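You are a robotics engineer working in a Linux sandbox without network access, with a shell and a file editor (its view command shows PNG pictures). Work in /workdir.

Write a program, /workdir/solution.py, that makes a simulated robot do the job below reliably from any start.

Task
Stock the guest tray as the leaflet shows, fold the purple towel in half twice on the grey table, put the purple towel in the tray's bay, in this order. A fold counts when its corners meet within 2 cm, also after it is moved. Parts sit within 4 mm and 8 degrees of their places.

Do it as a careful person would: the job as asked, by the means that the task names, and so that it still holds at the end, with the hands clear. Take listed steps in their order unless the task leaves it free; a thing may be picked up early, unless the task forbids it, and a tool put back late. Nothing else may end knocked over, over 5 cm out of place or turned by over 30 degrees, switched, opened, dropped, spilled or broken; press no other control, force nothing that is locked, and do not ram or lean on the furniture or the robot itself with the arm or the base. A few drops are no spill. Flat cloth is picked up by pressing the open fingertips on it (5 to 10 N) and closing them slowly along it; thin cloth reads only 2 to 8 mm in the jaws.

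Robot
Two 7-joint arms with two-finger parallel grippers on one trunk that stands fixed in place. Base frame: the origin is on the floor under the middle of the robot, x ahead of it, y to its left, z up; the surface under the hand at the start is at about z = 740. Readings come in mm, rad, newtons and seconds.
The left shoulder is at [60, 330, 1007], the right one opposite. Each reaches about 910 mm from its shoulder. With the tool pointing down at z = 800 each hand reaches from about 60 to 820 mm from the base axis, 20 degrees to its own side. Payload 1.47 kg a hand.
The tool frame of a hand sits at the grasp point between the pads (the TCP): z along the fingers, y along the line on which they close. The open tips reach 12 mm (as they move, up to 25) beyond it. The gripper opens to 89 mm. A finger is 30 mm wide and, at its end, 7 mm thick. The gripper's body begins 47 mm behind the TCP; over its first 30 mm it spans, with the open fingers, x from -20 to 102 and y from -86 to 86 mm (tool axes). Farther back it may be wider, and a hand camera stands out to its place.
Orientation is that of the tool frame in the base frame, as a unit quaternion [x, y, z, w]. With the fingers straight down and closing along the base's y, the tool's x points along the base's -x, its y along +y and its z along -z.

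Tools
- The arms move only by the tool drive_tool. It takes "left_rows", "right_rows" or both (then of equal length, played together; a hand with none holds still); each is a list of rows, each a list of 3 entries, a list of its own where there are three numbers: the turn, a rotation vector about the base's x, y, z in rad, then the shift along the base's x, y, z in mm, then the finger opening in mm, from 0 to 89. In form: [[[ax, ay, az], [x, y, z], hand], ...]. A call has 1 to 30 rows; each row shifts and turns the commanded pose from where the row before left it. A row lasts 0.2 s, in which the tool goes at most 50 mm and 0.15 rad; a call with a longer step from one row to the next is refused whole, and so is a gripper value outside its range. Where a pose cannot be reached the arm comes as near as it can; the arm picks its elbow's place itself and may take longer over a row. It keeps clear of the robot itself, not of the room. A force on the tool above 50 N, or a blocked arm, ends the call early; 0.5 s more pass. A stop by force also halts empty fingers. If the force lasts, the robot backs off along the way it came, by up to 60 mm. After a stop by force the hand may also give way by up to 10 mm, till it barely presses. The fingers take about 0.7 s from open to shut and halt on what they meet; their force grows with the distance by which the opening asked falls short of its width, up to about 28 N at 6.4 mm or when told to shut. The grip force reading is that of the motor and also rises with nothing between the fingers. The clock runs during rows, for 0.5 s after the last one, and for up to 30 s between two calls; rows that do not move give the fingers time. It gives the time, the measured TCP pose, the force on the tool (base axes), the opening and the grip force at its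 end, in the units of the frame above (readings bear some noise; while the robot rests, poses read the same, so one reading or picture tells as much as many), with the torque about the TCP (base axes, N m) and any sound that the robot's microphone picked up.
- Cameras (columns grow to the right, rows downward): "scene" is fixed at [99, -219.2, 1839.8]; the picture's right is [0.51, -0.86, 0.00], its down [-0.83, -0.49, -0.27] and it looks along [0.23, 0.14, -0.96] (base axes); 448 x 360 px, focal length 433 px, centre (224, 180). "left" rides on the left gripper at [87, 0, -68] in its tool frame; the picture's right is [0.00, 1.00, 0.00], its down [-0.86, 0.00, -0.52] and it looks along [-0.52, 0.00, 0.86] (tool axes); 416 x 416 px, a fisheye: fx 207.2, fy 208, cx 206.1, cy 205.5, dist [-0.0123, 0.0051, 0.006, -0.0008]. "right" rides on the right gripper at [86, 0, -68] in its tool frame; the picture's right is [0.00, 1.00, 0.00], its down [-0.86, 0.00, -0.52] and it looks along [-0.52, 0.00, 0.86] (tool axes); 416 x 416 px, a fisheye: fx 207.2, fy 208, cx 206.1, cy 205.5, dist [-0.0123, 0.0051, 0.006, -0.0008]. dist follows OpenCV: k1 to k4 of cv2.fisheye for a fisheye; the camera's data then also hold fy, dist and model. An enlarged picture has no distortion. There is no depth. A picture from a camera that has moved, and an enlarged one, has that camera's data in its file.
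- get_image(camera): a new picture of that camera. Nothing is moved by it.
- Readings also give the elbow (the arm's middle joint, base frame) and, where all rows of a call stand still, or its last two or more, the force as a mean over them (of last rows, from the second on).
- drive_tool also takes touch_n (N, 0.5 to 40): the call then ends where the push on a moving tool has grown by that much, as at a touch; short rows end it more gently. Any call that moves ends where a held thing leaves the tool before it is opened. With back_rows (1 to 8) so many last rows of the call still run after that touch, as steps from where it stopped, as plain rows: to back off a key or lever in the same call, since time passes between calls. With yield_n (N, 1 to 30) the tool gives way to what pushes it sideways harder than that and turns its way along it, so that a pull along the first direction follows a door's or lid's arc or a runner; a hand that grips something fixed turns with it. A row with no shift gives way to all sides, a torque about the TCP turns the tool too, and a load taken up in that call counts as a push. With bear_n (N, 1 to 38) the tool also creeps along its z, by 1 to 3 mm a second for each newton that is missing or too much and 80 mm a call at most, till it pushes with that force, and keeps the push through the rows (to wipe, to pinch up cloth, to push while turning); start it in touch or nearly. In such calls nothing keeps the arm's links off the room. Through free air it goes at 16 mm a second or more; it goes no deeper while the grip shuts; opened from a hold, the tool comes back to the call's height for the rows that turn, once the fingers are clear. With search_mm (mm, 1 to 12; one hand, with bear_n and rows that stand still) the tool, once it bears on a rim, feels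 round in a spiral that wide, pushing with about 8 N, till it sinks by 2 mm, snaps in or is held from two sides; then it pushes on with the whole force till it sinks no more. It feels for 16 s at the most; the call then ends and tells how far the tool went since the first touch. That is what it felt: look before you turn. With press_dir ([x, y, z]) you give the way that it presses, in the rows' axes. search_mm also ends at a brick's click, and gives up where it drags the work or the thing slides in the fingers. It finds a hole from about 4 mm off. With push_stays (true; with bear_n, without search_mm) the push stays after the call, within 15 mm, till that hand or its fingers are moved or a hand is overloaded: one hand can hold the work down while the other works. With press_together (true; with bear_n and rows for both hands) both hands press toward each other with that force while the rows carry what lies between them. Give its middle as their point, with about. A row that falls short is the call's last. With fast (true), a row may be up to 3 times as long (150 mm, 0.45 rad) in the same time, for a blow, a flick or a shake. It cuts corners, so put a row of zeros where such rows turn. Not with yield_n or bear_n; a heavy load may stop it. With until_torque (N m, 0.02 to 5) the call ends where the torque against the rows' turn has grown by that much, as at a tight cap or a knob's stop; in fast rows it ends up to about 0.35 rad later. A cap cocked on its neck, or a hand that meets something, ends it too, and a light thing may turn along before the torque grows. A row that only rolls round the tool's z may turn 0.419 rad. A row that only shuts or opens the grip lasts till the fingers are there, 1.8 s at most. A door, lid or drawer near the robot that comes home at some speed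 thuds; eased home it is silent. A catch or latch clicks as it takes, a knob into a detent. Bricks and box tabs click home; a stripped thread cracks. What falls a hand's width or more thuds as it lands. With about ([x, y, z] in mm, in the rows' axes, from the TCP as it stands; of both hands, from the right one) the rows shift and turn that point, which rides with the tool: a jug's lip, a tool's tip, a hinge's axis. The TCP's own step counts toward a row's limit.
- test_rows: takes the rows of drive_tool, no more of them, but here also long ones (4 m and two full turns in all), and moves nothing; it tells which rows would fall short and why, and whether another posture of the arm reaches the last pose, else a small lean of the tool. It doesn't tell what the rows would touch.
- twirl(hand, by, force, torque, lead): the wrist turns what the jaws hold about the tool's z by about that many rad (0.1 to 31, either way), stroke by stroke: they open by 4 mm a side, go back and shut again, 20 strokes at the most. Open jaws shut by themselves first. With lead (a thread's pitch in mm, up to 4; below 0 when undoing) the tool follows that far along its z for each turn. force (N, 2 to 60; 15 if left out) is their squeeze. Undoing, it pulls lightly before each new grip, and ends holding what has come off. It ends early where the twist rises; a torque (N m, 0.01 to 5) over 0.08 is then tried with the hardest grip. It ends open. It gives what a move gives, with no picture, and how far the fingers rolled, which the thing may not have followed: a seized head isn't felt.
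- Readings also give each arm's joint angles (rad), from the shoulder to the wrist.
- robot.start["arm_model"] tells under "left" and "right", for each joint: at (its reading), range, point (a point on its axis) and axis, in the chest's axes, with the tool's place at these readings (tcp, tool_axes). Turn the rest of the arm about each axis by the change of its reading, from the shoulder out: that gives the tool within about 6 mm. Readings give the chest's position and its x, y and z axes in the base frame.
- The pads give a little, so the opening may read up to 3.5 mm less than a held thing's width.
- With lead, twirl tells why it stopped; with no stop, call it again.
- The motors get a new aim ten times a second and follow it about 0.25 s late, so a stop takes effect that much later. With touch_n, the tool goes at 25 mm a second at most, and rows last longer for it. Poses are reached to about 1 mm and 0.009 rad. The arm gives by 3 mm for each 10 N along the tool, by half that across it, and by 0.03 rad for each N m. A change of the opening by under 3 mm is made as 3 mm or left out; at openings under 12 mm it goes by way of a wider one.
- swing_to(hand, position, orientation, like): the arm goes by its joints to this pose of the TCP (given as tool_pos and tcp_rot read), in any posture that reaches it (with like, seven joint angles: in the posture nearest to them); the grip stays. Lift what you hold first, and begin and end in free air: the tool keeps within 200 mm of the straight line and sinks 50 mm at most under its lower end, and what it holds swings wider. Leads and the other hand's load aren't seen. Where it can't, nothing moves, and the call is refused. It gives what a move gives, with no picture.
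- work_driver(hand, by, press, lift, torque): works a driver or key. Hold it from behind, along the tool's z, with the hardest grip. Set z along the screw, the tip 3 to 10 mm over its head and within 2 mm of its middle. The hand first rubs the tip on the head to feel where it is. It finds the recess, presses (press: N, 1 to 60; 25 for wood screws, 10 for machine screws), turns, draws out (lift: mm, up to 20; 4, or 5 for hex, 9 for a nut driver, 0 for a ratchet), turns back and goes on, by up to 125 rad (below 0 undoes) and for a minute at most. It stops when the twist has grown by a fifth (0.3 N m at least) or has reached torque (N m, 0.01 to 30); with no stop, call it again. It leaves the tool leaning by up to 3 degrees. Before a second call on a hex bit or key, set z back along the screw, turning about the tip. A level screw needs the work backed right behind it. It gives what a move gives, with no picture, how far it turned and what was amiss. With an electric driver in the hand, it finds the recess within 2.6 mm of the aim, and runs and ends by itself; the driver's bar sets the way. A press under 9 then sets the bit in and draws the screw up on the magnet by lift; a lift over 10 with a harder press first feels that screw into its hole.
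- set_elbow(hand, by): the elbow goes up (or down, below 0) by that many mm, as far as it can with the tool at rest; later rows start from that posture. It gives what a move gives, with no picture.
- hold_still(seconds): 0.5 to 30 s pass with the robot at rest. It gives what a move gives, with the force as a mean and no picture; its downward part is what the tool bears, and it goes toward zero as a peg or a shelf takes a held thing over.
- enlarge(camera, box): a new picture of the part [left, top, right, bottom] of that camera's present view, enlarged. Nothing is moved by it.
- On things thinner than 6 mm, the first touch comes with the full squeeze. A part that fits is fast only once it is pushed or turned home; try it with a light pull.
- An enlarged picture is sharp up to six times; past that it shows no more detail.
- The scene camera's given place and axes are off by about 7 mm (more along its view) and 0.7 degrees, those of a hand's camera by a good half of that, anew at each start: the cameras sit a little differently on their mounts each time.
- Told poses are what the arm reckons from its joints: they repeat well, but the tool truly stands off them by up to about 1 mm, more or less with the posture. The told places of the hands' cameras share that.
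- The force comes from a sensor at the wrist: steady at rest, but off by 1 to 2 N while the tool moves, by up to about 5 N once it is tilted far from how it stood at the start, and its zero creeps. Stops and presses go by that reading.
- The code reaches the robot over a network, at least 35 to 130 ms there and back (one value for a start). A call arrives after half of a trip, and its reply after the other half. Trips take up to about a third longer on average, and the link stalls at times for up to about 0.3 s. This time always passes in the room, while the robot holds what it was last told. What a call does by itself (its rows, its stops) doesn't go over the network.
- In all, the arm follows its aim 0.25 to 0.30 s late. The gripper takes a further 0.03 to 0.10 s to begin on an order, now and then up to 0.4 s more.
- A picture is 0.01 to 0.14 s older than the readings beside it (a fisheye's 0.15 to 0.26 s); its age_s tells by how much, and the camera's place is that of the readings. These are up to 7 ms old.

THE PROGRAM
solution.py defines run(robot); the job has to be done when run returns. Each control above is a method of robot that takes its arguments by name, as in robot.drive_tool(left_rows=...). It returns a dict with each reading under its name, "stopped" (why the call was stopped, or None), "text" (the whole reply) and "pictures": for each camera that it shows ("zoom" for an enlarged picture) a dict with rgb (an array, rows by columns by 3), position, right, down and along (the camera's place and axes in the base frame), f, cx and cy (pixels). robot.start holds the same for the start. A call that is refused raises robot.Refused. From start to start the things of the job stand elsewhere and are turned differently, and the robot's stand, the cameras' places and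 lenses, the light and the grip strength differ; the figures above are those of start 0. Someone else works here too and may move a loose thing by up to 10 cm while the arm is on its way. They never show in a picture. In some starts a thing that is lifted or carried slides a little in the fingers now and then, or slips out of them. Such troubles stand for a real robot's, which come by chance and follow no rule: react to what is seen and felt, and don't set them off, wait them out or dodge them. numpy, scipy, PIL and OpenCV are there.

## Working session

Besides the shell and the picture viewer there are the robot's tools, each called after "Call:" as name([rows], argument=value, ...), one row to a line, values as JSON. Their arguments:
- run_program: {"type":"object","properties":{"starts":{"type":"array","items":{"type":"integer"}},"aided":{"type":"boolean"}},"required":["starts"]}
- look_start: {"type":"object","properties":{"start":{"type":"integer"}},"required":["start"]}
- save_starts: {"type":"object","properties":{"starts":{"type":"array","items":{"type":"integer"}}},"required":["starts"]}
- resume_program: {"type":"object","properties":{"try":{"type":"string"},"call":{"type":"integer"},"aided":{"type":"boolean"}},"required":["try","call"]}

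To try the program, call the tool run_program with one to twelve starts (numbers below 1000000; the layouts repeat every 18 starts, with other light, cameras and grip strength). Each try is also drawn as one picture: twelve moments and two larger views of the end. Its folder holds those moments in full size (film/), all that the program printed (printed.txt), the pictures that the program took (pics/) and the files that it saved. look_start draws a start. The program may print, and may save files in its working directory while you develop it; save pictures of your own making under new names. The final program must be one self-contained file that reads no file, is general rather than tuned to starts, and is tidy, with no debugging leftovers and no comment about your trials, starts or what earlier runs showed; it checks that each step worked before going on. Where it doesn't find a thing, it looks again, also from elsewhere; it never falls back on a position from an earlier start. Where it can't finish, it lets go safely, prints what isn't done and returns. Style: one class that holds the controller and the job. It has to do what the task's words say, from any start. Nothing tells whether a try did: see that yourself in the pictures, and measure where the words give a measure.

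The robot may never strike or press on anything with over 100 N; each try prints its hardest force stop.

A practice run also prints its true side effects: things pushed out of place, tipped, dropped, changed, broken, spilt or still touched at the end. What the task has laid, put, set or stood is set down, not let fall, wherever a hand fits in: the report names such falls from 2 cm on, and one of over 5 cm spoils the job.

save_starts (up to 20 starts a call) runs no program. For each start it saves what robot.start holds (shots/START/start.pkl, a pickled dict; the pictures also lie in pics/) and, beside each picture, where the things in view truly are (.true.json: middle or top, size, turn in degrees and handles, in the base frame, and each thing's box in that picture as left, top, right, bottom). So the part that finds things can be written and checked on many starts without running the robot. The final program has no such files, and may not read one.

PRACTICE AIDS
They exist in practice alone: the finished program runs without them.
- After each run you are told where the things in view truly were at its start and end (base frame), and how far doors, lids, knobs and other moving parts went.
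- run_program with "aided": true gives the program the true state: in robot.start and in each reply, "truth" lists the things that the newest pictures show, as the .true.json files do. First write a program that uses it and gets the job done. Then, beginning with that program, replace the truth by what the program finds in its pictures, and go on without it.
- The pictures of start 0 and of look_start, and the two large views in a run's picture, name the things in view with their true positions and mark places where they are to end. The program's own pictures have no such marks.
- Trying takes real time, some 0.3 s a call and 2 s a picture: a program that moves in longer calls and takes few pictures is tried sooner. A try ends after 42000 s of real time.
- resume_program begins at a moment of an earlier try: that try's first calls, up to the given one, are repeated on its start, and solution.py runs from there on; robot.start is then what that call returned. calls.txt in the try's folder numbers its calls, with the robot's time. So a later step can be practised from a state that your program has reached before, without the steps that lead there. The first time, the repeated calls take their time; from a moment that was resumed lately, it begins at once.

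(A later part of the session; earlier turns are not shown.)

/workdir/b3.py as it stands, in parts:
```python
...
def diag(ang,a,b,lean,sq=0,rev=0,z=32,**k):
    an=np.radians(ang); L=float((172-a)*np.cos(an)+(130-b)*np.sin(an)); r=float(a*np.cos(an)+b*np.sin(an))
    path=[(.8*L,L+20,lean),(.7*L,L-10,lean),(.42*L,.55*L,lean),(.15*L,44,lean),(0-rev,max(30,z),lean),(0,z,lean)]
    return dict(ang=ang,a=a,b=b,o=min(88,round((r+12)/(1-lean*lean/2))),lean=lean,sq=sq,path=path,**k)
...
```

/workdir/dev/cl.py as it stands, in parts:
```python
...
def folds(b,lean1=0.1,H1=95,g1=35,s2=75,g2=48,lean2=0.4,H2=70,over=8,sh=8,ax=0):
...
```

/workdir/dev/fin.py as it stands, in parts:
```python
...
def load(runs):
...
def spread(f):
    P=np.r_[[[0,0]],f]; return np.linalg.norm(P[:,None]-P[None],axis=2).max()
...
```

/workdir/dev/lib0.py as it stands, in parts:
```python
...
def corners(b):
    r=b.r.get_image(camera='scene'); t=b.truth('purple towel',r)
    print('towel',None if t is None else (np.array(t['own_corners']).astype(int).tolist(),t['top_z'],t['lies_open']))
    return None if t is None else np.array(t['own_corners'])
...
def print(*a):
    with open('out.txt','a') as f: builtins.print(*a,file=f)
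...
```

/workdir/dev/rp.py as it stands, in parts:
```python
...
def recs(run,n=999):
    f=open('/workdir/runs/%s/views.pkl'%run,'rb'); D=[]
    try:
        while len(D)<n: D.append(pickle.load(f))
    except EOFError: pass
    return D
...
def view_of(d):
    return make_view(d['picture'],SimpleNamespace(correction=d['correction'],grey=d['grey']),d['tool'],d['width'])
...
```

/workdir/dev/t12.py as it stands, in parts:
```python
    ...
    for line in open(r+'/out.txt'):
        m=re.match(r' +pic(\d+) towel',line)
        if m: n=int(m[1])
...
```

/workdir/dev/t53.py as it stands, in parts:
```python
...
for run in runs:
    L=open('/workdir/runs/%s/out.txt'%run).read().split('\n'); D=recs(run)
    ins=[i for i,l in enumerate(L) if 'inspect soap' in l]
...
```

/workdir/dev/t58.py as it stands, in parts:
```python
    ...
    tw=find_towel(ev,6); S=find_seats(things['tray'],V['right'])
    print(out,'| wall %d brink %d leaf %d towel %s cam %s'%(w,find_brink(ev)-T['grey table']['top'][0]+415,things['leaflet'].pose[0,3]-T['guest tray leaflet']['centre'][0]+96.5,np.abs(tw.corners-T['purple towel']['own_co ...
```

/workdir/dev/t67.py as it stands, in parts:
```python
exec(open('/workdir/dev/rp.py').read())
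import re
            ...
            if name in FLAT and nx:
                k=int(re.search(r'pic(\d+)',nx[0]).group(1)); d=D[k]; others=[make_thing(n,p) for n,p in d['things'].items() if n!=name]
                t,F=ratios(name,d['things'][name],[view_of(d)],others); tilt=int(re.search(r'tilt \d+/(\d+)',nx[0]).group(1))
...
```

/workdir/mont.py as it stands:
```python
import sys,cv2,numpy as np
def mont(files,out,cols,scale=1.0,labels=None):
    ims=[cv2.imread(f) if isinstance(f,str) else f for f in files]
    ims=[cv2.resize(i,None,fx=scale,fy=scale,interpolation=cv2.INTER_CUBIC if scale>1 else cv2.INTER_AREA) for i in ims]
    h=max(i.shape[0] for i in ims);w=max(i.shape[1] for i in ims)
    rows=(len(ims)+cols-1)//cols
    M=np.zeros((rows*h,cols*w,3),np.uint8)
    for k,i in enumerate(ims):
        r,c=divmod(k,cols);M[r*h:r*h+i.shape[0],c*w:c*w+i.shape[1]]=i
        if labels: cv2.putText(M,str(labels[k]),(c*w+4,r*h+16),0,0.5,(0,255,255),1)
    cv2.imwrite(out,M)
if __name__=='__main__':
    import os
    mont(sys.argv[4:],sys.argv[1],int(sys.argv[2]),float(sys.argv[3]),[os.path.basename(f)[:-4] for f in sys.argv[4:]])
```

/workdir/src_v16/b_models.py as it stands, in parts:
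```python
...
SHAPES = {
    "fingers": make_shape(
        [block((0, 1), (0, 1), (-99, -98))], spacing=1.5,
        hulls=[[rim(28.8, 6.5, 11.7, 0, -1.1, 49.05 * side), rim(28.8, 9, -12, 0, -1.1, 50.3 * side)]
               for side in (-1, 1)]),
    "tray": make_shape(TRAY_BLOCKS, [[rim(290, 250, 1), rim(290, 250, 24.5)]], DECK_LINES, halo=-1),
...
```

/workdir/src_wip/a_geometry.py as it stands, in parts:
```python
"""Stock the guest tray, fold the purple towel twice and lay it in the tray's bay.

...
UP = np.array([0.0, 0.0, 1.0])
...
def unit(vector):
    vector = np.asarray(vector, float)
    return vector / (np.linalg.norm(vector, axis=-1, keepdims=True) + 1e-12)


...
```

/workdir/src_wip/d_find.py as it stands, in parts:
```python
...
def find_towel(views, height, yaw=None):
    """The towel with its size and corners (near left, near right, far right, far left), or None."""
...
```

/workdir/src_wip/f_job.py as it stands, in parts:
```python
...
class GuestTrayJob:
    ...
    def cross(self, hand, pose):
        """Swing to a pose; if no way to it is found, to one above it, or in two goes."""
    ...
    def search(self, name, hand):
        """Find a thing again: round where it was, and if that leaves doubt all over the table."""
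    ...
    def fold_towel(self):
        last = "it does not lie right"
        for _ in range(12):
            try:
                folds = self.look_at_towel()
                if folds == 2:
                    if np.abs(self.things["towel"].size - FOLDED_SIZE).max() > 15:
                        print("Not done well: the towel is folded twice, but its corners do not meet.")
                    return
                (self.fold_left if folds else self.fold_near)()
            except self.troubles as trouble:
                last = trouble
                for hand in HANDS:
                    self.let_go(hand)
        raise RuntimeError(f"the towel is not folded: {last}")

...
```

```bash
cd /workdir; cat > dev/ev.py <<'E'
# rows: start | tray x y yaw | dish x y z yaw | rack | soap | mug x y z | green | pink | yellow | towel mid x y | 4 corners x y
import sys,numpy as np
from itertools import permutations
R=((87.5,101.9),(123.1,61.8),(51.9,61.8))
for l in sys.stdin:
    if not l.strip(): continue
    g=[np.array(x.split(),float) for x in l.split('|')]; t=g[1]; a=np.radians(t[2]); M=np.array([[np.cos(a),-np.sin(a)],[np.sin(a),np.cos(a)]])
    loc=lambda p:(p[:2]-t[:2])@M
    flat=['%.1f/%d/%d'%(np.linalg.norm(loc(p)-(87.5,-85.7)),p[2],(p[3]-t[2]+90)%180-90) for p in g[2:5]]
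    mug='%.1f'%np.linalg.norm(loc(g[5])-(87.5,-5.4))
    b=['%d:%.1f'%min(((i,np.linalg.norm(loc(p)-r)) for i,r in enumerate(R)),key=lambda x:x[1]) for p in g[6:9]]
    c=g[10].reshape(4,2); sp=np.linalg.norm(c[:,None]-c[None],axis=2).max()
    print(int(g[0][0]),*flat,'mug',mug,*b,'z',[int(p[2]) for p in g[5:9]],'towel',(loc(g[9])-(-54.5,0)).round(),'spread %.1f'%sp)
E
python3 dev/ev.py <<'E'
400|454 -364 -94|360 -445 768 -94|362 -444 767 -94|363 -445 785 -95|443 -451 788|512 -420 788|549 -459 788|507 -491 788|455 -309|388 -255 385 -248 387 -240 390 -242
401|490 -386 -174|396 -309 768 -174|396 -310 767 6|394 -310 785 6|403 -390 788|445 -453 788|411 -495 788|375 -459 788|542 -375|586 -301 590 -297 600 -299 593 -293
402|457 -470 -85|379 -564 768 95|380 -564 767 95|380 -565 785 -85|460 -557 788|523 -517 788|566 -549 788|530 -587 788|457 -407|538 -452 530 -463 529 -471 535 -465
403|421 -399 83|515 -322 768 83|516 -322 767 84|515 -321 785 -96|436 -313 788|365 -340 788|331 -300 788|373 -271 788|412 -447|338 -394 341 -391 343 -383 342 -385
404|472 -346 112|518 -233 768 112|517 -234 767 111|518 -234 785 -69|444 -262 788|396 -321 788|345 -304 788|369 -255 788|489 -397|406 -376 399 -376 397 -366 399 -367
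405|474 -427 -167|370 -362 768 -166|369 -365 767 -166|371 -364 785 -167|388 -441 788|437 -499 788|411 -545 788|369 -515 788|525 -406|555 -321 560 -321 572 -321 567 -318
406|416 -436 75|522 -374 768 -105|521 -375 767 -105|523 -374 785 -105|445 -353 788|369 -370 788|342 -326 788|389 -301 788|401 -486|345 -419 349 -411 350 -406 346 -407
407|434 -424 92|517 -333 768 92|517 -333 767 -89|516 -334 785 -88|437 -335 788|372 -374 788|329 -339 788|368 -303 788|430 -480|356 -430 355 -427 357 -416 355 -419
408|409 -391 -85|331 -487 768 -85|332 -487 767 96|332 -487 785 96|412 -479 788|475 -438 788|518 -469 788|481 -508 788|412 -333|482 -386 489 -384 484 -399 486 -395
409|399 -321 96|474 -224 768 -83|474 -226 767 97|473 -224 785 -84|395 -234 788|332 -277 788|289 -246 788|323 -206 788|414 -372|488 -421 491 -421 486 -434 492 -431
410|429 -343 -104|324 -408 768 77|327 -408 767 77|326 -409 785 -104|404 -426 788|478 -408 788|506 -453 788|460 -478 788|440 -288|380 -225 383 -216 387 -211 385 -214
411|405 -239 -104|300 -304 768 76|302 -305 767 -104|303 -304 785 -104|381 -324 788|454 -305 788|484 -349 788|438 -374 788|411 -184|353 -113 350 -117 361 -104 354 -104
E
```

```text
400 2.4/768/0 1.4/767/0 0.7/785/-1 mug 0.5 2:0.1 0:0.8 1:0.1 z [788, 788, 788, 788] towel [-0. -3.] spread 15.0
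401 2.2/768/0 2.0/767/0 0.1/785/0 mug 0.6 2:0.2 0:3.0 1:1.6 z [788, 788, 788, 788] towel [ 2. -6.] spread 14.1
402 0.7/768/0 1.0/767/0 0.8/785/0 mug 1.0 2:0.7 0:0.7 1:0.7 z [788, 788, 788, 788] towel [-8.  5.] spread 21.0
403 1.8/768/0 0.9/767/1 2.4/785/1 mug 1.0 2:1.0 0:0.5 1:2.4 z [788, 788, 788, 788] towel [6. 3.] spread 12.1
404 0.7/768/0 2.1/767/-1 1.4/785/-1 mug 0.9 2:0.7 0:1.0 1:0.4 z [788, 788, 788, 788] towel [1. 3.] spread 13.5
405 1.3/768/1 1.9/767/1 1.7/785/0 mug 0.6 2:0.3 0:1.2 1:1.0 z [788, 788, 788, 788] towel [ 0. -9.] spread 17.0
406 0.7/768/0 1.4/767/0 1.6/785/0 mug 1.1 2:0.7 0:2.0 1:0.8 z [788, 788, 788, 788] towel [2. 2.] spread 13.9
407 0.7/768/0 0.7/767/-1 0.7/785/0 mug 1.5 2:1.6 0:1.1 1:0.1 z [788, 788, 788, 788] towel [-1.  6.] spread 14.0
408 1.4/768/0 1.6/767/1 1.6/785/1 mug 0.8 2:0.7 0:0.3 1:0.4 z [788, 788, 788, 788] towel [-3.  8.] spread 15.8
409 1.5/768/1 1.5/767/1 2.3/785/0 mug 0.6 2:1.2 0:1.5 1:1.9 z [788, 788, 788, 788] towel [  2. -10.] spread 13.9
410 1.1/768/1 2.5/767/1 2.3/785/0 mug 1.5 2:1.6 0:0.8 1:1.0 z [788, 788, 788, 788] towel [-2. -3.] spread 15.7
411 1.1/768/0 2.3/767/0 2.5/785/0 mug 2.8 2:1.7 0:1.4 1:2.9 z [788, 788, 788, 788] towel [-0. -7.] spread 17.0
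```

View /workdir/runs/072_start400/film.png

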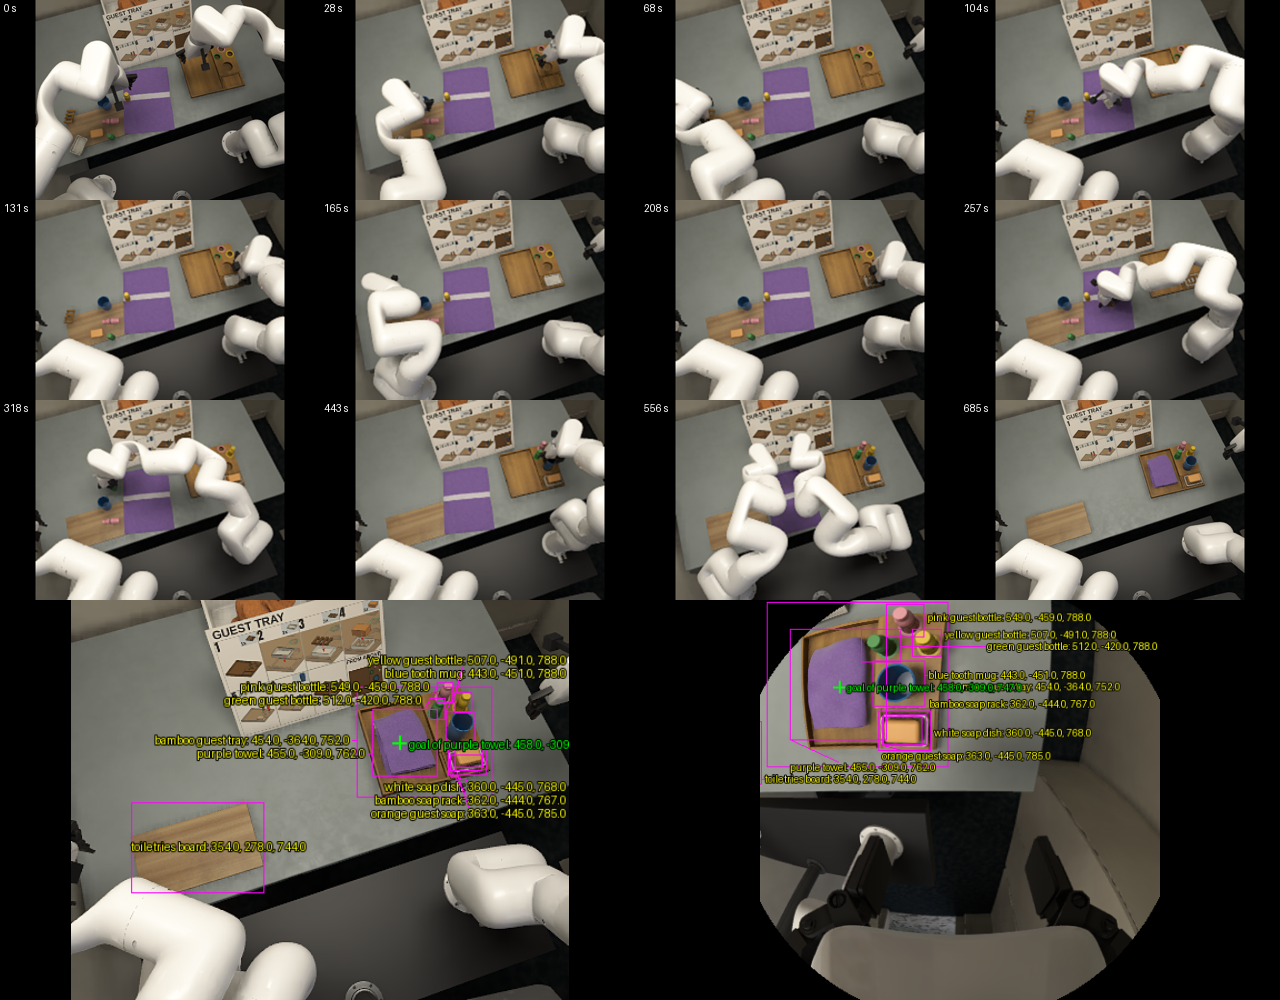

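```bash
cd /workdir; python3 - <<'E'
import sys; sys.path.insert(0,'dev')
from fin import *
D=load(['066','067','068','069','070','071'])
for n,h,p,f,c in sorted(D,key=lambda d:(int(d[0].split('_')[1])%18,d[0])): print('L%-2d %-8s'%(int(n.split('_')[1])%18,n),h,p.ravel(),'S%.0f'%spread(p),f.ravel(),'S%.1f'%spread(f),c[4:][:50] if len(c)>7 else '')
E
grep -n "NEAR_FOLD =\|LEFT_FOLD =" runs/06[6-9]_start*/solution.py runs/07*_start*/solution.py | awk -F: '{split($1,a,"_"); k=a[1] $3 $4 $5; if(!(k in s)){s[k]=1; print a[1], $3,$4,$5}}'
```

```text
L0  067_72   [  5.  10. -12.  19.] [ 3.  9.  2. 15. 12.  9.] S15 [ 1. 12. -3. 15.  2. 10.] S15.3 
L0  068_90   [ 2.  6. -7. 12.] [ 0.  6.  1. 12.  4.  0.] S12 [ 1. 10. -1. 12. -5. -1.] S13.6 
L0  071_126  [ 4.  6. -4. 11.] [ 2.  5.  5. 12.  7. -1.] S13 [ 0. 10.  0. 13. -5. -1.] S14.9 
L1  067_73   [  5.  10. -12.  18.] [ 2.  9.  6. 16. 17. 11.] S20 [-5. 10. -3. 13.  4. 12.] S13.3 
L1  070_109  [ 4.  7. -9. 11.] [ 1.  7. 11. 16. 18.  6.] S19 [-3. 11.  4. 17.  4.  9.] S17.5 
L1  070_307  [ 1.  5. -8. 13.] [ 0.  6.  4. 14.  9.  2.] S15 [ 0. 10.  3. 13. -1.  1.] S13.3 
L2  066_56   [ -0.   7. -13.   9.] [-2.  6.  1. 18. 14.  4.] S19 [-3. 12. -6. 16.  2.  7.] S17.1 {'towel': 1}
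L2  067_74   [  5.   8. -10.  16.] [ 2.  7.  8. 12. 16.  4.] S16 [ 0. 12.  4. 15.  3.  7.] S15.5 
L2  070_110  [ 1.  6. -6. 12.] [ 0.  7.  5. 12.  7.  0.] S13 [ 0.  9.  3. 11. -2. -1.] S13.0 
L3  067_75   [ 6.  7. -4. 12.] [ 4.  7.  7. 14.  8.  1.] S16 [ 0. 13.  3. 15. -2.  4.] S15.3 
L3  068_93   [ 6.  7. -5. 14.] [ 4.  7.  7. 12.  9.  1.] S14 [-2. 10. -3. 12. -6.  0.] S12.4 
L3  070_111  [ 5.  7. -5. 14.] [ 2.  7. 10. 16. 11.  4.] S19 [-2. 13.  6. 18.  2.  8.] S19.0 
L4  066_58   [17.  6. -2. 11.] [ 0. 38. -5. 44. -6. 33.] S44 [ -8.  20. -14.  16. -21.  -1.] S24.7 {'towel': 1}
L4  067_76   [ 7.  8. -9. 14.] [ 6.  9.  9. 14. 17.  4.] S17 [ 1. 13.  0. 15.  2.  8.] S15.0 
L4  068_94   [ 7.  6. -2. 15.] [ 5.  6. 10.  9. 11. -2.] S13 [-3. 10. -1. 12. -3.  0.] S12.2 
L4  070_112  [ 8. 10. -8. 16.] [ 6. 11.  4. 13. 13.  6.] S14 [ 1. 12. -5. 12. -5.  6.] S13.0 
L5  067_77   [ 5.  6. -8. 12.] [ 3.  6. 10. 15. 14.  2.] S18 [ 1. 12.  4. 16.  4.  6.] S16.5 
L5  070_113  [ 1.  5.  0. 13.] [ 0.  5.  6.  7.  7. -6.] S13 [-7.  8. -4.  8. -7. -9.] S17.3 
L5  071_131  [ 2.  5. -8. 13.] [ 1.  5.  5. 13. 11.  4.] S14 [-1.  9.  1. 12. -2.  3.] S12.0 
L6  066_60   [  8.  13. -10.  21.] [ 5. 15. 11. 20. 22. 18.] S28 [ 5. 16.  5. 17.  7. 17.] S18.4 {'towel': 1}
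L6  068_96   [  4.   9. -12.  19.] [ 2.  9.  1. 13. 14.  8.] S16 [ -4.  14. -10.  16.  -5.  12.] S18.9 
L6  070_114  [ 4.  5. -3. 11.] [ 2.  5.  6. 10.  5. -4.] S14 [ -1.   7.   3.   7.  -9. -10.] S20.8 
L6  071_132  [ 5.  6. -8. 17.] [ 1.  6.  8. 14. 17.  6.] S18 [ 0. 11.  5. 15.  2.  6.] S15.8 
L7  066_61   [10.  7. -2. 14.] [ 7.  9. 10. 12. 11.  6.] S16 [ 1. 13.  5. 12.  3.  8.] S13.0 {'towel': 1}
L7  067_79   [ 6. 10. -7. 21.] [ 4. 10.  2. 12. 12.  7.] S14 [ 2. 12. -6. 14. -3. 10.] S15.2 
L7  071_133  [ 8.  7. -0. 16.] [ 5.  7. 10. 11. 11.  1.] S15 [-1.  9.  8. 14.  0.  1.] S16.1 
L8  066_62   [  3.   7. -11.  15.] [ 0.  7.  4. 13. 13.  4.] S14 [-3. 10.  1. 13.  1.  7.] S13.0 {'towel': 1}
L8  067_80   [  3.   8. -10.  13.] [ 1.  7.  8. 13. 14.  2.] S15 [-2. 13.  4. 16.  3.  9.] S16.5 
L8  070_116  [ 6.  7. -8. 14.] [ 3.  7.  6. 11. 12.  1.] S13 [ 3. 14.  6. 16.  0.  2.] S17.1 
L9  067_81   [ 6.  7. -6. 13.] [ 4.  8.  7. 13.  9.  1.] S15 [ -2. -14.  -8. -17.  -4.  -6.] S18.8 
L9  070_99   [ 6.  6. -3. 12.] [ 4.  7.  8. 10.  8. -3.] S13 [ 2. 11.  8. 12.  3. -1.] S14.4 
L9  071_135  [ 6.  7. -6. 16.] [ 4.  7.  6. 12.  8.  3.] S13 [ -6. -13.  -7. -14.  -3.  -6.] S15.7 
L10 066_46   [ 3.  5. -7. 12.] [ 0.  5.  7. 16.  8.  3.] S17 [-2.  9.  3. 14. -2.  1.] S14.3 {'towel': 1}
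L10 067_82   [ 5.  7. -8. 16.] [ 2.  8.  8. 18. 13.  8.] S20 [ 6. 10.  7. 16.  6.  7.] S17.5 
L10 068_100  [ 1.  3. -5. 11.] [-1.  3.  3.  9.  6. -5.] S14 [-5.  8. -3. 11. -4. -3.] S14.0 
L10 071_136  [ 2.  6. -6. 14.] [ 0.  6.  6. 10. 12. -1.] S14 [-5. 11. -5. 11. -4.  2.] S12.1 
L11 066_65   [ 2.  6. -8. 14.] [ 0.  6.  9. 11. 13.  0.] S14 [-6. 10. -1. 12.  2.  4.] S12.0 {'towel': 1}
L11 067_83   [ 2.  7. -8. 14.] [ 0.  6.  5. 17.  9.  5.] S18 [-6. 10.  1. 14.  1.  5.] S14.0 
L11 070_119  [ 5.  9. -9. 15.] [ 3.  9.  5. 14.  9.  4.] S15 [-1. 13.  0. 14. -3.  4.] S14.0 
L12 068_84   [ 3.  6. -5. 15.] [1. 7. 1. 9. 4. 1.] S9 [ -3.  11.  -7.  13. -13.  -2.] S16.4 
L12 071_138  [ 3.  7. -9. 15.] [ 1.  7.  3. 13. 11.  4.] S13 [-4.  8.  2. 13. -4.  3.] S13.2 
L13 066_67   [ 5. 10. -9. 14.] [ 2. 10. 10. 24. 17. 17.] S26 [-1. 18.  0. 18. -2. 14.] S18.0 {'towel': 1}
L13 068_85   [ 5.  9. -7. 13.] [ 3.  7.  6. 13. 11.  2.] S14 [ 0. 13.  2. 17. -6.  3.] S17.1 
L13 071_139  [ 4.  6. -1. 15.] [ 2.  6.  6. 10.  9. -1.] S12 [-3. 11. -1. 16. -5. -2.] S18.4 
L14 068_86   [ 5.  4. -5. 13.] [ 2.  5.  9. 13. 14.  0.] S16 [-4. 11. -1. 14. -2.  1.] S14.0 
L14 071_140  [  3.   9. -10.  16.] [ 1.  9.  3. 15. 12.  6.] S15 [ 0. 11.  1. 14.  1.  6.] S14.0 
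L15 066_69   [-4.  8. -3. 15.] [-10.  21. -15.  48. -17.  35.] S50 [  6. 134.   9. 135.   4. 119.] S135.3 {'towel': 1}
L15 068_87   [ 5.  4. -1. 10.] [ 3.  4.  9. 11.  4. -2.] S14 [ 3. 10.  5. 14. -2. -2.] S17.5 
L15 071_141  [ 2.  6. -9. 15.] [ 0.  6.  6. 12. 14.  2.] S15 [-2. 11. -1. 14.  3.  8.] S14.0 
L16 066_52   [ 2.  4. -4. 10.] [ 0.  4.  8. 11. 11. -3.] S14 [-4.  9. -2.  9. -3. -6.] S15.0 {'towel': 1}
L16 070_304  [ 2.  6. -5. 14.] [ 0.  6.  5. 11. 10.  0.] S12 [-4. 11. -3. 11. -5. -3.] S14.1 
L16 070_88   [ 5.  5. -7. 12.] [ 3.  6.  9. 13. 13.  0.] S16 [-1. 13.  5. 18.  2.  3.] S18.7 
L17 066_233  [  2.   7. -10.  14.] [ 0.  6.  2. 16.  6.  6.] S16 [-1.  8. -1. 14. -4.  5.] S14.0 {'towel': 1}
L17 068_251  [ 3.  3. -4. 11.] [ 0.  2.  3.  6.  4. -8.] S14 [-5.  6. -4.  8. -9. -9.] S17.7 
L17 071_215  [  2.   8. -11.  14.] [ 0.  7.  1. 12. 10.  3.] S13 [-5.  9. -6. 13. -7.  1.] S14.3 
runs/066 NEAR_FOLD = {"left"  ((-35, -25, 0), (43, -18.5, 0)), "right"  ((-35, 25, 0), (39, 40, 0))}
runs/066 LEFT_FOLD = ((75, 50, 0), (77.5, -43.5, 0))  
runs/067 NEAR_FOLD = {"left"  ((-35, -25, 0), (43, -18.5, 0)), "right"  ((-35, 25, 0), (39, 40, 0))}
runs/067 LEFT_FOLD = ((75, 50, 0), (77.5, -43.5, 0))  
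runs/068 NEAR_FOLD = {"left"  ((-35, -25, 0), (43, -19.5, 0)), "right"  ((-35, 25, 0), (40, 39, 0))}
runs/068 LEFT_FOLD = ((75, 50, 0), (75.5, -45, 0))  
runs/070 NEAR_FOLD = {"left"  ((-35, -25, 0), (43, -19.5, 0)), "right"  ((-35, 25, 0), (40, 39, 0))}
runs/070 LEFT_FOLD = ((75, 50, 0), (76.5, -44.5, 0))  
runs/071 NEAR_FOLD = {"left"  ((-35, -25, 0), (43, -19, 0)), "right"  ((-35, 25, 0), (39.5, 39.5, 0))}
runs/071 LEFT_FOLD = ((75, 50, 0), (75.5, -44, 0))  
runs/072 NEAR_FOLD = {"left"  ((-35, -25, 0), (43, -19, 0)), "right"  ((-35, 25, 0), (39.5, 39.5, 0))}
runs/072 LEFT_FOLD = ((75, 50, 0), (75.5, -44, 0))  
```

```bash
cd /workdir; cat dev/rp.py; grep -n "fold_left" -B6 -A14 runs/071_start132/out.txt | cut -c1-200
```

```text
import pickle,glob,sys,os,time
sys.path.insert(0,'/workdir')
from mont import mont
for f in sorted(glob.glob('/workdir/src/[a-e]_*.py')): exec(compile(open(f).read(),f,'exec'))
np.set_printoptions(precision=2,suppress=True,linewidth=170)
NAMES={'dish':'white soap dish','rack':'bamboo soap rack','soap':'orange guest soap','mug':'blue tooth mug','green':'green guest bottle','pink':'pink guest bottle','yellow':'yellow guest bottle','tray':'bamboo guest tray','board':'toiletries board'}
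def recs(run,n=999):
    f=open('/workdir/runs/%s/views.pkl'%run,'rb'); D=[]
    try:
        while len(D)<n: D.append(pickle.load(f))
    except EOFError: pass
    return D
def first(run):
    D=recs(run,13); C={h:SimpleNamespace(correction=np.eye(4),grey=None) for h in HANDS}; V={h:[] for h in HANDS}
    for i,d in enumerate(D):
        v=make_view(d['picture'],C[d['hand']],d['tool'],d['width'])
        if i: V[d['hand']].append(v)
    for h in HANDS: calibrate_on_fingers(V[h])
    return V,D[-1]['truth']
def view_of(d):
    return make_view(d['picture'],SimpleNamespace(correction=d['correction'],grey=d['grey']),d['tool'],d['width'])
def draw(v,things=(),s=1,others=(),col=(255,0,0)):
    im=np.clip(v.rgb*255,0,255).astype('u1'); im[v.room<0.5]//=2; im=cv2.resize(im,None,fx=s,fy=s,interpolation=cv2.INTER_CUBIC)
    for t in things:
        P,_=outline(t.shape,inward(t.pose,eye_pose(v)[:3,3])); P=outward(t.pose,P); P=P[in_sight(v,P,t,others)]
        for u in project(v,P)*s:
            if 0<=u[0]<im.shape[1]-1 and 0<=u[1]<im.shape[0]-1: im[int(u[1]),int(u[0])]=col
    return im[...,::-1].copy()
def crop(v,point,things=(),half=30,s=5):
    u=np.clip(project(v,np.array(point,float)),half,len(v.room)-half).astype(int); im=draw(v,things,s)
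    return im[(u[1]-half)*s:(u[1]+half)*s,(u[0]-half)*s:(u[0]+half)*s]
def show(ims,cols,s=1,labels=None): mont(ims,'/workdir/v/a.png',cols,s,labels)
264-    hold [(4.4, 28.2, 768), (4.4, 28.4, 768)]
265-    hold [(4.4, 27.6, 781), (4.4, 28.1, 782)]
266-  release 47 7 [t477 c303 cpu40]
267- look_at_towel  [t481 c305 cpu40]
268-  swing left [t485 c307 cpu40]
269-    pic71 towel [ 370.4 -152.3  740. ] yaw -4 r0.95 size [144.8 249.8] c0 err [5.1 5.2] HALF left [ 5.  6. 13.] right [-8. 17. 17.] top 20
270: fold_left  [t488 c311 cpu40]
271-  swing left [t490 c312 cpu40]
272-  pinch 60 2 [t493 c314 cpu40]
273-    stretch 0
274-    hold [(8.0, 26.0, 772)]
275-    hold [(7.2, 23.7, 795)]
276-  release 68 14 [t509 c320 cpu40]
277- look_at_towel  [t514 c322 cpu40]
278-  swing left [t519 c324 cpu40]
279-    pic74 towel [374.3 -86.7 740. ] yaw -5 r0.92 size [172.8 131.3] c0 err [ 6.2 11.8]   0,  0, 3   1,  6, 8   8, 14,12  17,  6,30 top 37 SPREAD 19 at [289. -28.] -5deg
280-stow_towel  [t522 c328 cpu41]
281- carry_towel  [t522 c328 cpu41]
282-    SLIDE 4 [ 17.3 -10. ]
283-  swing left [t524 c329 cpu41]
284-  look_at_towel  [t537 c334 cpu41]
```

```bash
cd /workdir; cat > dev/t68.py <<'E'
exec(open('/workdir/dev/rp.py').read())
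import re
sys.path.insert(0,'/workdir/dev'); from fin import load,spread
P={'067':((43,-18.5),(39,40),(77.5,-43.5)),'068':((43,-19.5),(40,39),(75.5,-45)),'070':((43,-19.5),(40,39),(76.5,-44.5)),'071':((43,-19),(39.5,39.5),(75.5,-44))}
def towel_of(views):
    towel=find_towel(views,5); shares=towel.size/(2*SHAPES['towel'].half[:2]); folds=int((shares<0.75).sum()); towel=find_towel(views,5+4*folds)
    for near,view in enumerate(views):
        side=find_towel([view],5+4*folds)
        if side and np.linalg.norm(side.corners[near]-towel.corners[near])<18: towel.corners[near]=side.corners[near]
    return towel
out=[]
for n,h,p,f,c in load(list(P)):
    run=n.replace('_','_start'); L=open('/workdir/runs/%s/out.txt'%run).read().split('\n')
    i=[k for k,l in enumerate(L) if 'HALF' in l][-1]; k=int(re.search(r'pic(\d+)',L[i]).group(1))
    j=[q for q,l in enumerate(L) if l.strip().startswith('fold_near')][-1]; k0=int([re.search(r'pic(\d+) towel',l) for l in L[:j] if re.search(r'pic(\d+) towel',l)][-1].group(1))
    D=recs(run,k+1)
    out.append(dict(n=n,h=h,p=p,f=f,par=P[n[:3]],half=D[k-1:k+1],flat=D[k0-1:k0+1],holds=[l for l in L[j:] if 'hold' in l]))
pickle.dump(out,open('/workdir/dev/folds.pkl','wb')); print(len(out))
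E
python3 dev/t68.py; cat > dev/t69.py <<'E'
exec(open('/workdir/dev/rp.py').read())
src=open('/workdir/dev/t68.py').read(); exec(src[src.index('def towel_of'):src.index('out=[]')])
np.set_printoptions(precision=1)
F=pickle.load(open('/workdir/dev/folds.pkl','rb')); X=[]
for d in F:
    t=towel_of([view_of(x) for x in d['half']]); c=np.array(d['half'][1]['truth']['purple towel']['own_corners'])
    left=unit((c[0]-c[1])*[1,1,0]); A=np.c_[np.cross(left,UP),left,UP]
    e=((t.corners[:2]-c[:2])@A)[:,:2].ravel(); f=d['f']*(1 if d['f'][0,1]>0 else -1)
    t0=towel_of([view_of(x) for x in d['flat']]); c0=np.array(d['flat'][1]['truth']['purple towel']['own_corners']); e0=((t0.corners-c0)@A)[:,:2].ravel()
    X.append(np.r_[d['h'],e,d['p'].ravel(),f.ravel(),np.ravel(d['par']),e0,c0[2:,2]-740]); print('%-8s'%d['n'],e0,c0[2:,2]-740,d['h'],e,d['p'].ravel(),f.ravel())
np.save('/workdir/dev/foldX.npy',X)
E
python3 dev/t69.py
```

```text
44
067_72   [ 0.6 -3.   0.2 -1.3  0.3 -0.9 -2.  -1.8] [3. 4.] [  5.  10. -12.  19.] [ 4.7  9.2 -9.5 -1.6] [ 3.  9.  2. 15. 12.  9.] [ 1. 12. -3. 15.  2. 10.]
067_73   [ 1.9 -1.1 -0.2  0.5  1.1 -1.2 -1.9 -0.4] [3. 4.] [  5.  10. -12.  18.] [  5.9   9.3 -10.2  -0.3] [ 2.  9.  6. 16. 17. 11.] [-5. 10. -3. 13.  4. 12.]
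067_74   [ 3.8 -2.3 -0.5  1.5  3.5  1.9  0.5 -0.5] [3. 4.] [  5.   8. -10.  16.] [ 5.   7.1 -8.1  0.5] [ 2.  7.  8. 12. 16.  4.] [ 0. 12.  4. 15.  3.  7.]
067_75   [ 0.5 -3.5  2.5 -1.5  4.8  0.5 -2.5 -1.4] [3. 4.] [ 6.  7. -4. 12.] [ 5.5  5.5 -1.9  0.6] [ 4.  7.  7. 14.  8.  1.] [ 0. 13.  3. 15. -2.  4.]
067_76   [ 2.5 -1.6 -1.1  2.   2.5  1.  -1.7 -0.9] [3. 4.] [ 7.  8. -9. 14.] [ 4.4  6.5 -9.9 -0.1] [ 6.  9.  9. 14. 17.  4.] [ 1. 13.  0. 15.  2.  8.]
067_77   [ 2.5 -1.5 -0.5  0.5  2.6  0.5 -1.5  0.2] [3. 4.] [ 5.  6. -8. 12.] [ 5.1  5.9 -6.9  0.6] [ 3.  6. 10. 15. 14.  2.] [ 1. 12.  4. 16.  4.  6.]
067_79   [ 0.3 -2.6  0.8  1.4  1.7  0.1 -2.2 -2. ] [3. 4.] [ 6. 10. -7. 21.] [ 4.7  8.8 -9.4  1.1] [ 4. 10.  2. 12. 12.  7.] [ 2. 12. -6. 14. -3. 10.]
067_80   [ 1.8 -1.  -0.8  0.5  3.4  0.4 -2.5 -0.2] [3. 4.] [  3.   8. -10.  13.] [ 4.1  6.9 -9.3  3.5] [ 1.  7.  8. 13. 14.  2.] [-2. 13.  4. 16.  3.  9.]
067_81   [ 1.7 -1.7  0.9  0.6  1.8 -0.6 -1.1 -1. ] [3. 4.] [ 6.  7. -6. 13.] [ 4.4  6.2 -6.2  2.5] [ 4.  8.  7. 13.  9.  1.] [ 2. 14.  8. 17.  4.  6.]
067_82   [ 3.5 -0.6  0.5  1.1  2.4  0.9 -0.8 -1. ] [3. 4.] [ 5.  7. -8. 16.] [ 6.1  7.1 -8.9  2.6] [ 2.  8.  8. 18. 13.  8.] [ 6. 10.  7. 16.  6.  7.]
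067_83   [ 0.5 -1.5 -0.5  2.3  2.6  1.5 -3.5 -0.3] [3. 4.] [ 2.  7. -8. 14.] [ 1.7  6.7 -7.6 -0.4] [ 0.  6.  5. 17.  9.  5.] [-6. 10.  1. 14.  1.  5.]
068_84   [ 2.3 -1.8  1.6  0.8  4.4 -0.3 -2.2 -0.3] [3. 4.] [ 3.  6. -5. 15.] [ 3.3  5.9 -2.9 -1.2] [1. 7. 1. 9. 4. 1.] [ -3.  11.  -7.  13. -13.  -2.]
068_85   [ 0.9 -0.9  0.8 -0.   2.8  1.  -3.7 -0.9] [3. 4.] [ 5.  9. -7. 13.] [ 4.6  8.6 -7.3  1.1] [ 3.  7.  6. 13. 11.  2.] [ 0. 13.  2. 17. -6.  3.]
068_86   [ 3.5 -2.  -1.   1.2  3.4  0.6 -1.5  0.4] [3. 4.] [ 5.  4. -5. 13.] [ 6.5  5.1 -8.2  1.8] [ 2.  5.  9. 13. 14.  0.] [-4. 11. -1. 14. -2.  1.]
068_87   [ 3.8 -0.9 -2.8  5.3  1.6  0.8  0.6 -1.7] [3. 4.] [ 5.  4. -1. 10.] [ 4.8  3.4 -0.8  1. ] [ 3.  4.  9. 11.  4. -2.] [ 3. 10.  5. 14. -2. -2.]
068_90   [ 0.5 -1.5 -0.   0.9  3.   1.5 -6.2 -1.5] [3. 4.] [ 2.  6. -7. 12.] [ 0.6  6.3 -6.6 -0.4] [ 0.  6.  1. 12.  4.  0.] [ 1. 10. -1. 12. -5. -1.]
068_93   [ 0.9 -2.9  1.5 -0.   3.9  2.4 -1.8 -0.8] [3. 4.] [ 6.  7. -5. 14.] [ 3.8  6.3 -3.7  0.5] [ 4.  7.  7. 12.  9.  1.] [-2. 10. -3. 12. -6.  0.]
068_94   [ 2.2 -2.3 -1.6  2.2  1.8  1.3 -1.9 -0.5] [3. 4.] [ 7.  6. -2. 15.] [ 4.4  4.9 -7.4  2.5] [ 5.  6. 10.  9. 11. -2.] [-3. 10. -1. 12. -3.  0.]
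068_96   [ 1.5 -0.1 -0.8  1.5  2.6 -0.  -4.8 -1.1] [3. 4.] [  4.   9. -12.  19.] [  2.5   8.5 -12.    0.7] [ 2.  9.  1. 13. 14.  8.] [ -4.  14. -10.  16.  -5.  12.]
068_100  [ 0.5 -3.5 -0.   0.5  1.4  0.6 -3.2 -1.7] [3. 4.] [ 1.  3. -5. 11.] [-0.6  2.8 -7.5 -0.5] [-1.  3.  3.  9.  6. -5.] [-5.  8. -3. 11. -4. -3.]
068_251  [ 1.3 -3.4  0.1  0.2 -2.4  0.6 -2.4 -0.9] [3. 3.] [ 3.  3. -4. 11.] [ 2.   2.5 -6.1  0.8] [ 0.  2.  3.  6.  4. -8.] [-5.  6. -4.  8. -9. -9.]
070_88   [ 3.5 -2.5 -0.1  1.5  3.1  1.5 -1.5 -1.2] [3. 4.] [ 5.  5. -7. 12.] [ 6.2  4.6 -5.9  0.5] [ 3.  6.  9. 13. 13.  0.] [-1. 13.  5. 18.  2.  3.]
070_99   [ 2.1 -2.6  3.2  2.   4.   2.  -2.1 -1.5] [3. 4.] [ 6.  6. -3. 12.] [ 5.9  4.5 -2.5  1.5] [ 4.  7.  8. 10.  8. -3.] [ 2. 11.  8. 12.  3. -1.]
070_109  [ 2.  -0.6  0.7  3.   3.4  0.5 -3.1 -0.5] [3. 4.] [ 4.  7. -9. 11.] [  3.9   7.9 -11.1   3.5] [ 1.  7. 11. 16. 18.  6.] [-3. 11.  4. 17.  4.  9.]
070_110  [ 0.5 -0.7  0.2  0.5  2.2  1.6 -5.5 -0.7] [3. 4.] [ 1.  6. -6. 12.] [ 0.8  7.1 -5.8 -0.5] [ 0.  7.  5. 12.  7.  0.] [ 0.  9.  3. 11. -2. -1.]
070_111  [ 2.4 -1.6  2.  -0.7  2.7  1.2 -1.5 -0.9] [3. 4.] [ 5.  7. -5. 14.] [ 4.8  7.6 -4.3  1.2] [ 2.  7. 10. 16. 11.  4.] [-2. 13.  6. 18.  2.  8.]
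070_112  [ 2.3 -0.6 -0.6  1.6  2.8  0.7 -2.7 -0.6] [3. 4.] [ 8. 10. -8. 16.] [ 5.2  9.9 -7.3 -1.7] [ 6. 11.  4. 13. 13.  6.] [ 1. 12. -5. 12. -5.  6.]
070_113  [ 1.5 -1.5 -0.5  0.6  1.6  0.1 -2.5 -0.9] [3. 4.] [ 1.  5.  0. 13.] [ 0.6  2.5 -3.7  0.5] [ 0.  5.  6.  7.  7. -6.] [-7.  8. -4.  8. -7. -9.]
070_114  [ 0.7 -3.5  0.4  0.4  5.   1.9 -2.8 -1.2] [3. 4.] [ 4.  5. -3. 11.] [ 3.6  3.5 -0.7  0.5] [ 2.  5.  6. 10.  5. -4.] [ -1.   7.   3.   7.  -9. -10.]
070_116  [ 2.5 -1.1 -2.8  2.   1.6  1.3 -0.5 -0.6] [3. 4.] [ 6.  7. -8. 14.] [ 5.2  5.9 -8.3  3.6] [ 3.  7.  6. 11. 12.  1.] [ 3. 14.  6. 16.  0.  2.]
070_119  [ 2.5 -0.6  0.5  1.5  2.  -0.5 -1.5 -0.5] [3. 4.] [ 5.  9. -9. 15.] [ 4.3  8.  -6.1  0.6] [ 3.  9.  5. 14.  9.  4.] [-1. 13.  0. 14. -3.  4.]
070_304  [ 1.5 -1.5 -1.5  0.5  1.1  1.5 -3.3 -0.2] [3. 4.] [ 2.  6. -5. 14.] [ 2.6  6.2 -7.8  0.5] [ 0.  6.  5. 11. 10.  0.] [-4. 11. -3. 11. -5. -3.]
070_307  [ 0.5 -2.5  0.4  2.1  2.5  1.4 -3.5 -0.5] [3. 4.] [ 1.  5. -8. 13.] [ 1.5  5.1 -7.8  1.3] [ 0.  6.  4. 14.  9.  2.] [ 0. 10.  3. 13. -1.  1.]
071_126  [ 1.6 -1.4  2.2  0.7  3.6  0.4 -3.5 -0.5] [3. 4.] [ 4.  6. -4. 11.] [ 3.8  7.2 -2.4  0.5] [ 2.  5.  5. 12.  7. -1.] [ 0. 10.  0. 13. -5. -1.]
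071_131  [ 2.5 -0.5 -1.5  1.5  2.4 -0.2 -3.5  1.1] [3. 4.] [ 2.  5. -8. 13.] [  2.2   6.3 -10.1   2.8] [ 1.  5.  5. 13. 11.  4.] [-1.  9.  1. 12. -2.  3.]
071_132  [ 1.3 -2.6 -1.3  1.1  1.1  0.2 -2.2 -1. ] [3. 4.] [ 5.  6. -8. 17.] [  5.    5.3 -12.    2.8] [ 1.  6.  8. 14. 17.  6.] [ 0. 11.  5. 15.  2.  6.]
071_133  [ 2.2 -3.6  0.8  0.9  3.3  1.1 -0.7 -1.7] [3. 4.] [ 8.  7. -0. 16.] [ 7.   6.1 -4.3  3.5] [ 5.  7. 10. 11. 11.  1.] [-1.  9.  8. 14.  0.  1.]
071_135  [ 0.9 -1.7  0.7  0.8  2.3  1.1 -1.1  0. ] [3. 4.] [ 6.  7. -6. 16.] [ 4.9  7.9 -4.5  0.5] [ 4.  7.  6. 12.  8.  3.] [ 6. 13.  7. 14.  3.  6.]
071_136  [ 2.2 -2.5 -1.1  1.5  2.4  2.3 -2.5 -0.5] [3. 4.] [ 2.  6. -6. 14.] [ 2.5  4.4 -9.9  0.9] [ 0.  6.  6. 10. 12. -1.] [-5. 11. -5. 11. -4.  2.]
071_138  [ 2.  -0.8 -0.4  2.5  2.6  1.4 -3.   0.1] [3. 4.] [ 3.  7. -9. 15.] [ 2.6  6.8 -8.5  3.6] [ 1.  7.  3. 13. 11.  4.] [-4.  8.  2. 13. -4.  3.]
071_139  [ 0.9 -2.8 -1.6  1.3  0.5  2.  -3.7 -1.1] [3. 4.] [ 4.  6. -1. 15.] [ 4.3  4.6 -7.4  2.1] [ 2.  6.  6. 10.  9. -1.] [-3. 11. -1. 16. -5. -2.]
071_140  [ 1.1 -0.9 -0.2  0.8  2.4  0.7 -3.5 -1.1] [3. 4.] [  3.   9. -10.  16.] [ 3.   8.  -8.6  1.7] [ 1.  9.  3. 15. 12.  6.] [ 0. 11.  1. 14.  1.  6.]
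071_141  [ 1.5 -0.4 -0.9  5.2  4.5  1.5 -2.5 -0.6] [3. 4.] [ 2.  6. -9. 15.] [  0.8   5.6 -11.3   3.9] [ 0.  6.  6. 12. 14.  2.] [-2. 11. -1. 14.  3.  8.]
071_215  [ 1.9 -0.1  0.   1.7  3.3  1.4 -2.5  0.2] [3. 4.] [  2.   8. -11.  14.] [ 1.6  7.1 -9.1  1.6] [ 0.  7.  1. 12. 10.  3.] [-5.  9. -6. 13. -7.  1.]
```

```bash
cd /workdir; cat > dev/t70.py <<'E'
import numpy as np
np.set_printoptions(precision=2,suppress=True,linewidth=170)
X=np.load('dev/foldX.npy'); N='hLx hLy hRx hRy eLx eLy eRx eRy p3x p3y p2x p2y p1x p1y f3x f3y f2x f2y f1x f1y aLx aLy aRx aRy bx by e0x e0y e1x e1y e2x e2y e3x e3y z2 z3'.split()
V=dict(zip(N,X.T))
def reg(y,*xs):
    Y=eval(y,V.copy()); A=np.array([eval(x,V.copy()) for x in xs]).T; A0=A-A.mean(0); b=np.linalg.lstsq(A0,Y-Y.mean(),rcond=None)[0]; r=Y-Y.mean()-A0@b; s=np.sqrt(r@r/(len(Y)-len(xs)-1)); se=s*np.sqrt(np.diag(np.linalg.inv(A0.T@A0)))
    print('%-22s mean %5.1f sd %.1f -> %.1f '%(y,Y.mean(),Y.std(),s),'  '.join('%s %.2f(%.2f)'%z for z in zip(xs,b,se)))
reg('hLx','e0x','e3x','e0y','e3y'); reg('hLy','aLy','e0y','e3y','aRy','e1y','e2y'); reg('hRx','aRx','e1x','e2x','e1y','e2y'); reg('hRy','aRy','e1y','e2y','aLy','e0y','e3y')
reg('p1y','by','eLy','eRy','eLx','eRx','hRy','hRx'); reg('p1y-by-eLy-eRy','hRx','hRy','eRx','eLx'); reg('p1x','bx','eLx','eRx','hRx','eRy'); reg('p2y-p1y','hLy','hRy','hRx','hLx'); reg('p2x-p1x','hRx','hRy','hLx')
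for k in '3x 3y 2x 2y 1x 1y'.split(): reg('f%s-p%s'%(k,k),'p3x','p3y','p2x','p2y','p1x','p1y')
E
python3 dev/t70.py
```

```text
hLx                    mean   4.2 sd 1.9 -> 1.6  e0x 0.12(0.39)  e3x 0.75(0.27)  e0y 0.01(0.30)  e3y -0.79(0.43)Traceback (most recent call last):
  File "/workdir/dev/t70.py", line 8, in <module>
    reg('hLx','e0x','e3x','e0y','e3y'); reg('hLy','aLy','e0y','e3y','aRy','e1y','e2y'); reg('hRx','aRx','e1x','e2x','e1y','e2y'); reg('hRy','aRy','e1y','e2y','aLy','e0y','e3y')
                                        ~~~^^^^^^^^^^^^^^^^^^^^^^^^^^^^^^^^^^^^^^^^^^^
  File "/workdir/dev/t70.py", line 6, in reg
    Y=eval(y,V.copy()); A=np.array([eval(x,V.copy()) for x in xs]).T; A0=A-A.mean(0); b=np.linalg.lstsq(A0,Y-Y.mean(),rcond=None)[0]; r=Y-Y.mean()-A0@b; s=np.sqrt(r@r/(len(Y)-len(xs)-1)); se=s*np.sqrt(np.diag(np.linalg.inv(A0.T@A0)))
                                                                                                                                                                                                                 ~~~~~~~~~~~~~^^^^^^^^^
    ainv = _umath_linalg.inv(a, signature=signature)
    raise LinAlgError("Singular matrix")
numpy.linalg.LinAlgError: Singular matrix
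```

```bash
cd /workdir; sed -i 's/np.linalg.inv(/np.linalg.pinv(/' dev/t70.py; python3 dev/t70.py
```

```text
hLx                    mean   4.2 sd 1.9 -> 1.6  e0x 0.12(0.39)  e3x 0.75(0.27)  e0y 0.01(0.30)  e3y -0.79(0.43)
hLy                    mean   6.7 sd 1.7 -> 1.4  aLy 0.84(0.26)  e0y 1.18(0.27)  e3y -1.05(0.37)  aRy 0.84(0.26)  e1y -0.49(0.19)  e2y 0.04(0.28)
hRx                    mean  -6.6 sd 3.1 -> 2.9  aRx 2.32(1.11)  e1x 0.49(0.46)  e2x -0.41(0.41)  e1y -0.05(0.43)  e2y 1.04(0.58)
hRy                    mean  14.1 sd 2.4 -> 2.3  aRy 0.97(0.43)  e1y -0.08(0.32)  e2y -0.48(0.46)  aLy 0.97(0.43)  e0y 0.38(0.45)  e3y -0.74(0.62)
p1y                    mean   1.9 sd 3.9 -> 1.5  by 0.74(0.48)  eLy 0.93(0.21)  eRy 0.06(0.20)  eLx 0.32(0.16)  eRx -0.11(0.15)  hRy 0.35(0.14)  hRx -0.38(0.15)
p1y-by-eLy-eRy         mean  38.8 sd 2.7 -> 1.9  hRx -0.55(0.13)  hRy 0.50(0.15)  eRx 0.26(0.15)  eLx 0.05(0.17)
p1x                    mean  10.6 sd 3.7 -> 1.7  bx 0.60(0.35)  eLx 0.94(0.16)  eRx -0.92(0.14)  hRx -0.07(0.13)  eRy 0.20(0.21)
p2y-p1y                mean  10.5 sd 2.4 -> 1.0  hLy -0.18(0.15)  hRy -0.71(0.09)  hRx 0.18(0.07)  hLx -0.00(0.10)
p2x-p1x                mean  -4.7 sd 3.6 -> 1.5  hRx 0.74(0.09)  hRy -0.67(0.12)  hLx 0.18(0.13)
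f3x-p3x                mean  -3.2 sd 2.5 -> 2.5  p3x -0.15(0.36)  p3y -0.07(0.48)  p2x 0.13(0.28)  p2y 0.31(0.35)  p1x -0.35(0.20)  p1y 0.19(0.32)
f3y-p3y                mean   4.2 sd 1.7 -> 1.5  p3x 0.24(0.22)  p3y -0.47(0.29)  p2x -0.02(0.17)  p2y 0.25(0.22)  p1x 0.13(0.12)  p1y -0.20(0.19)
f2x-p2x                mean  -5.2 sd 3.4 -> 3.2  p3x -0.06(0.46)  p3y 0.10(0.61)  p2x 0.24(0.36)  p2y 0.73(0.45)  p1x -0.53(0.25)  p1y -0.03(0.40)
f2y-p2y                mean   1.2 sd 2.1 -> 1.9  p3x 0.27(0.27)  p3y -0.09(0.37)  p2x 0.11(0.21)  p2y -0.53(0.27)  p1x 0.11(0.15)  p1y 0.05(0.24)
f1x-p1x                mean -12.2 sd 3.5 -> 2.8  p3x -0.20(0.40)  p3y 0.12(0.54)  p2x 0.71(0.31)  p2y 0.69(0.40)  p1x -0.81(0.22)  p1y 0.07(0.36)
f1y-p1y                mean   0.9 sd 2.6 -> 2.3  p3x 0.27(0.33)  p3y 0.11(0.44)  p2x -0.05(0.26)  p2y 0.30(0.33)  p1x 0.44(0.18)  p1y -0.32(0.29)
```

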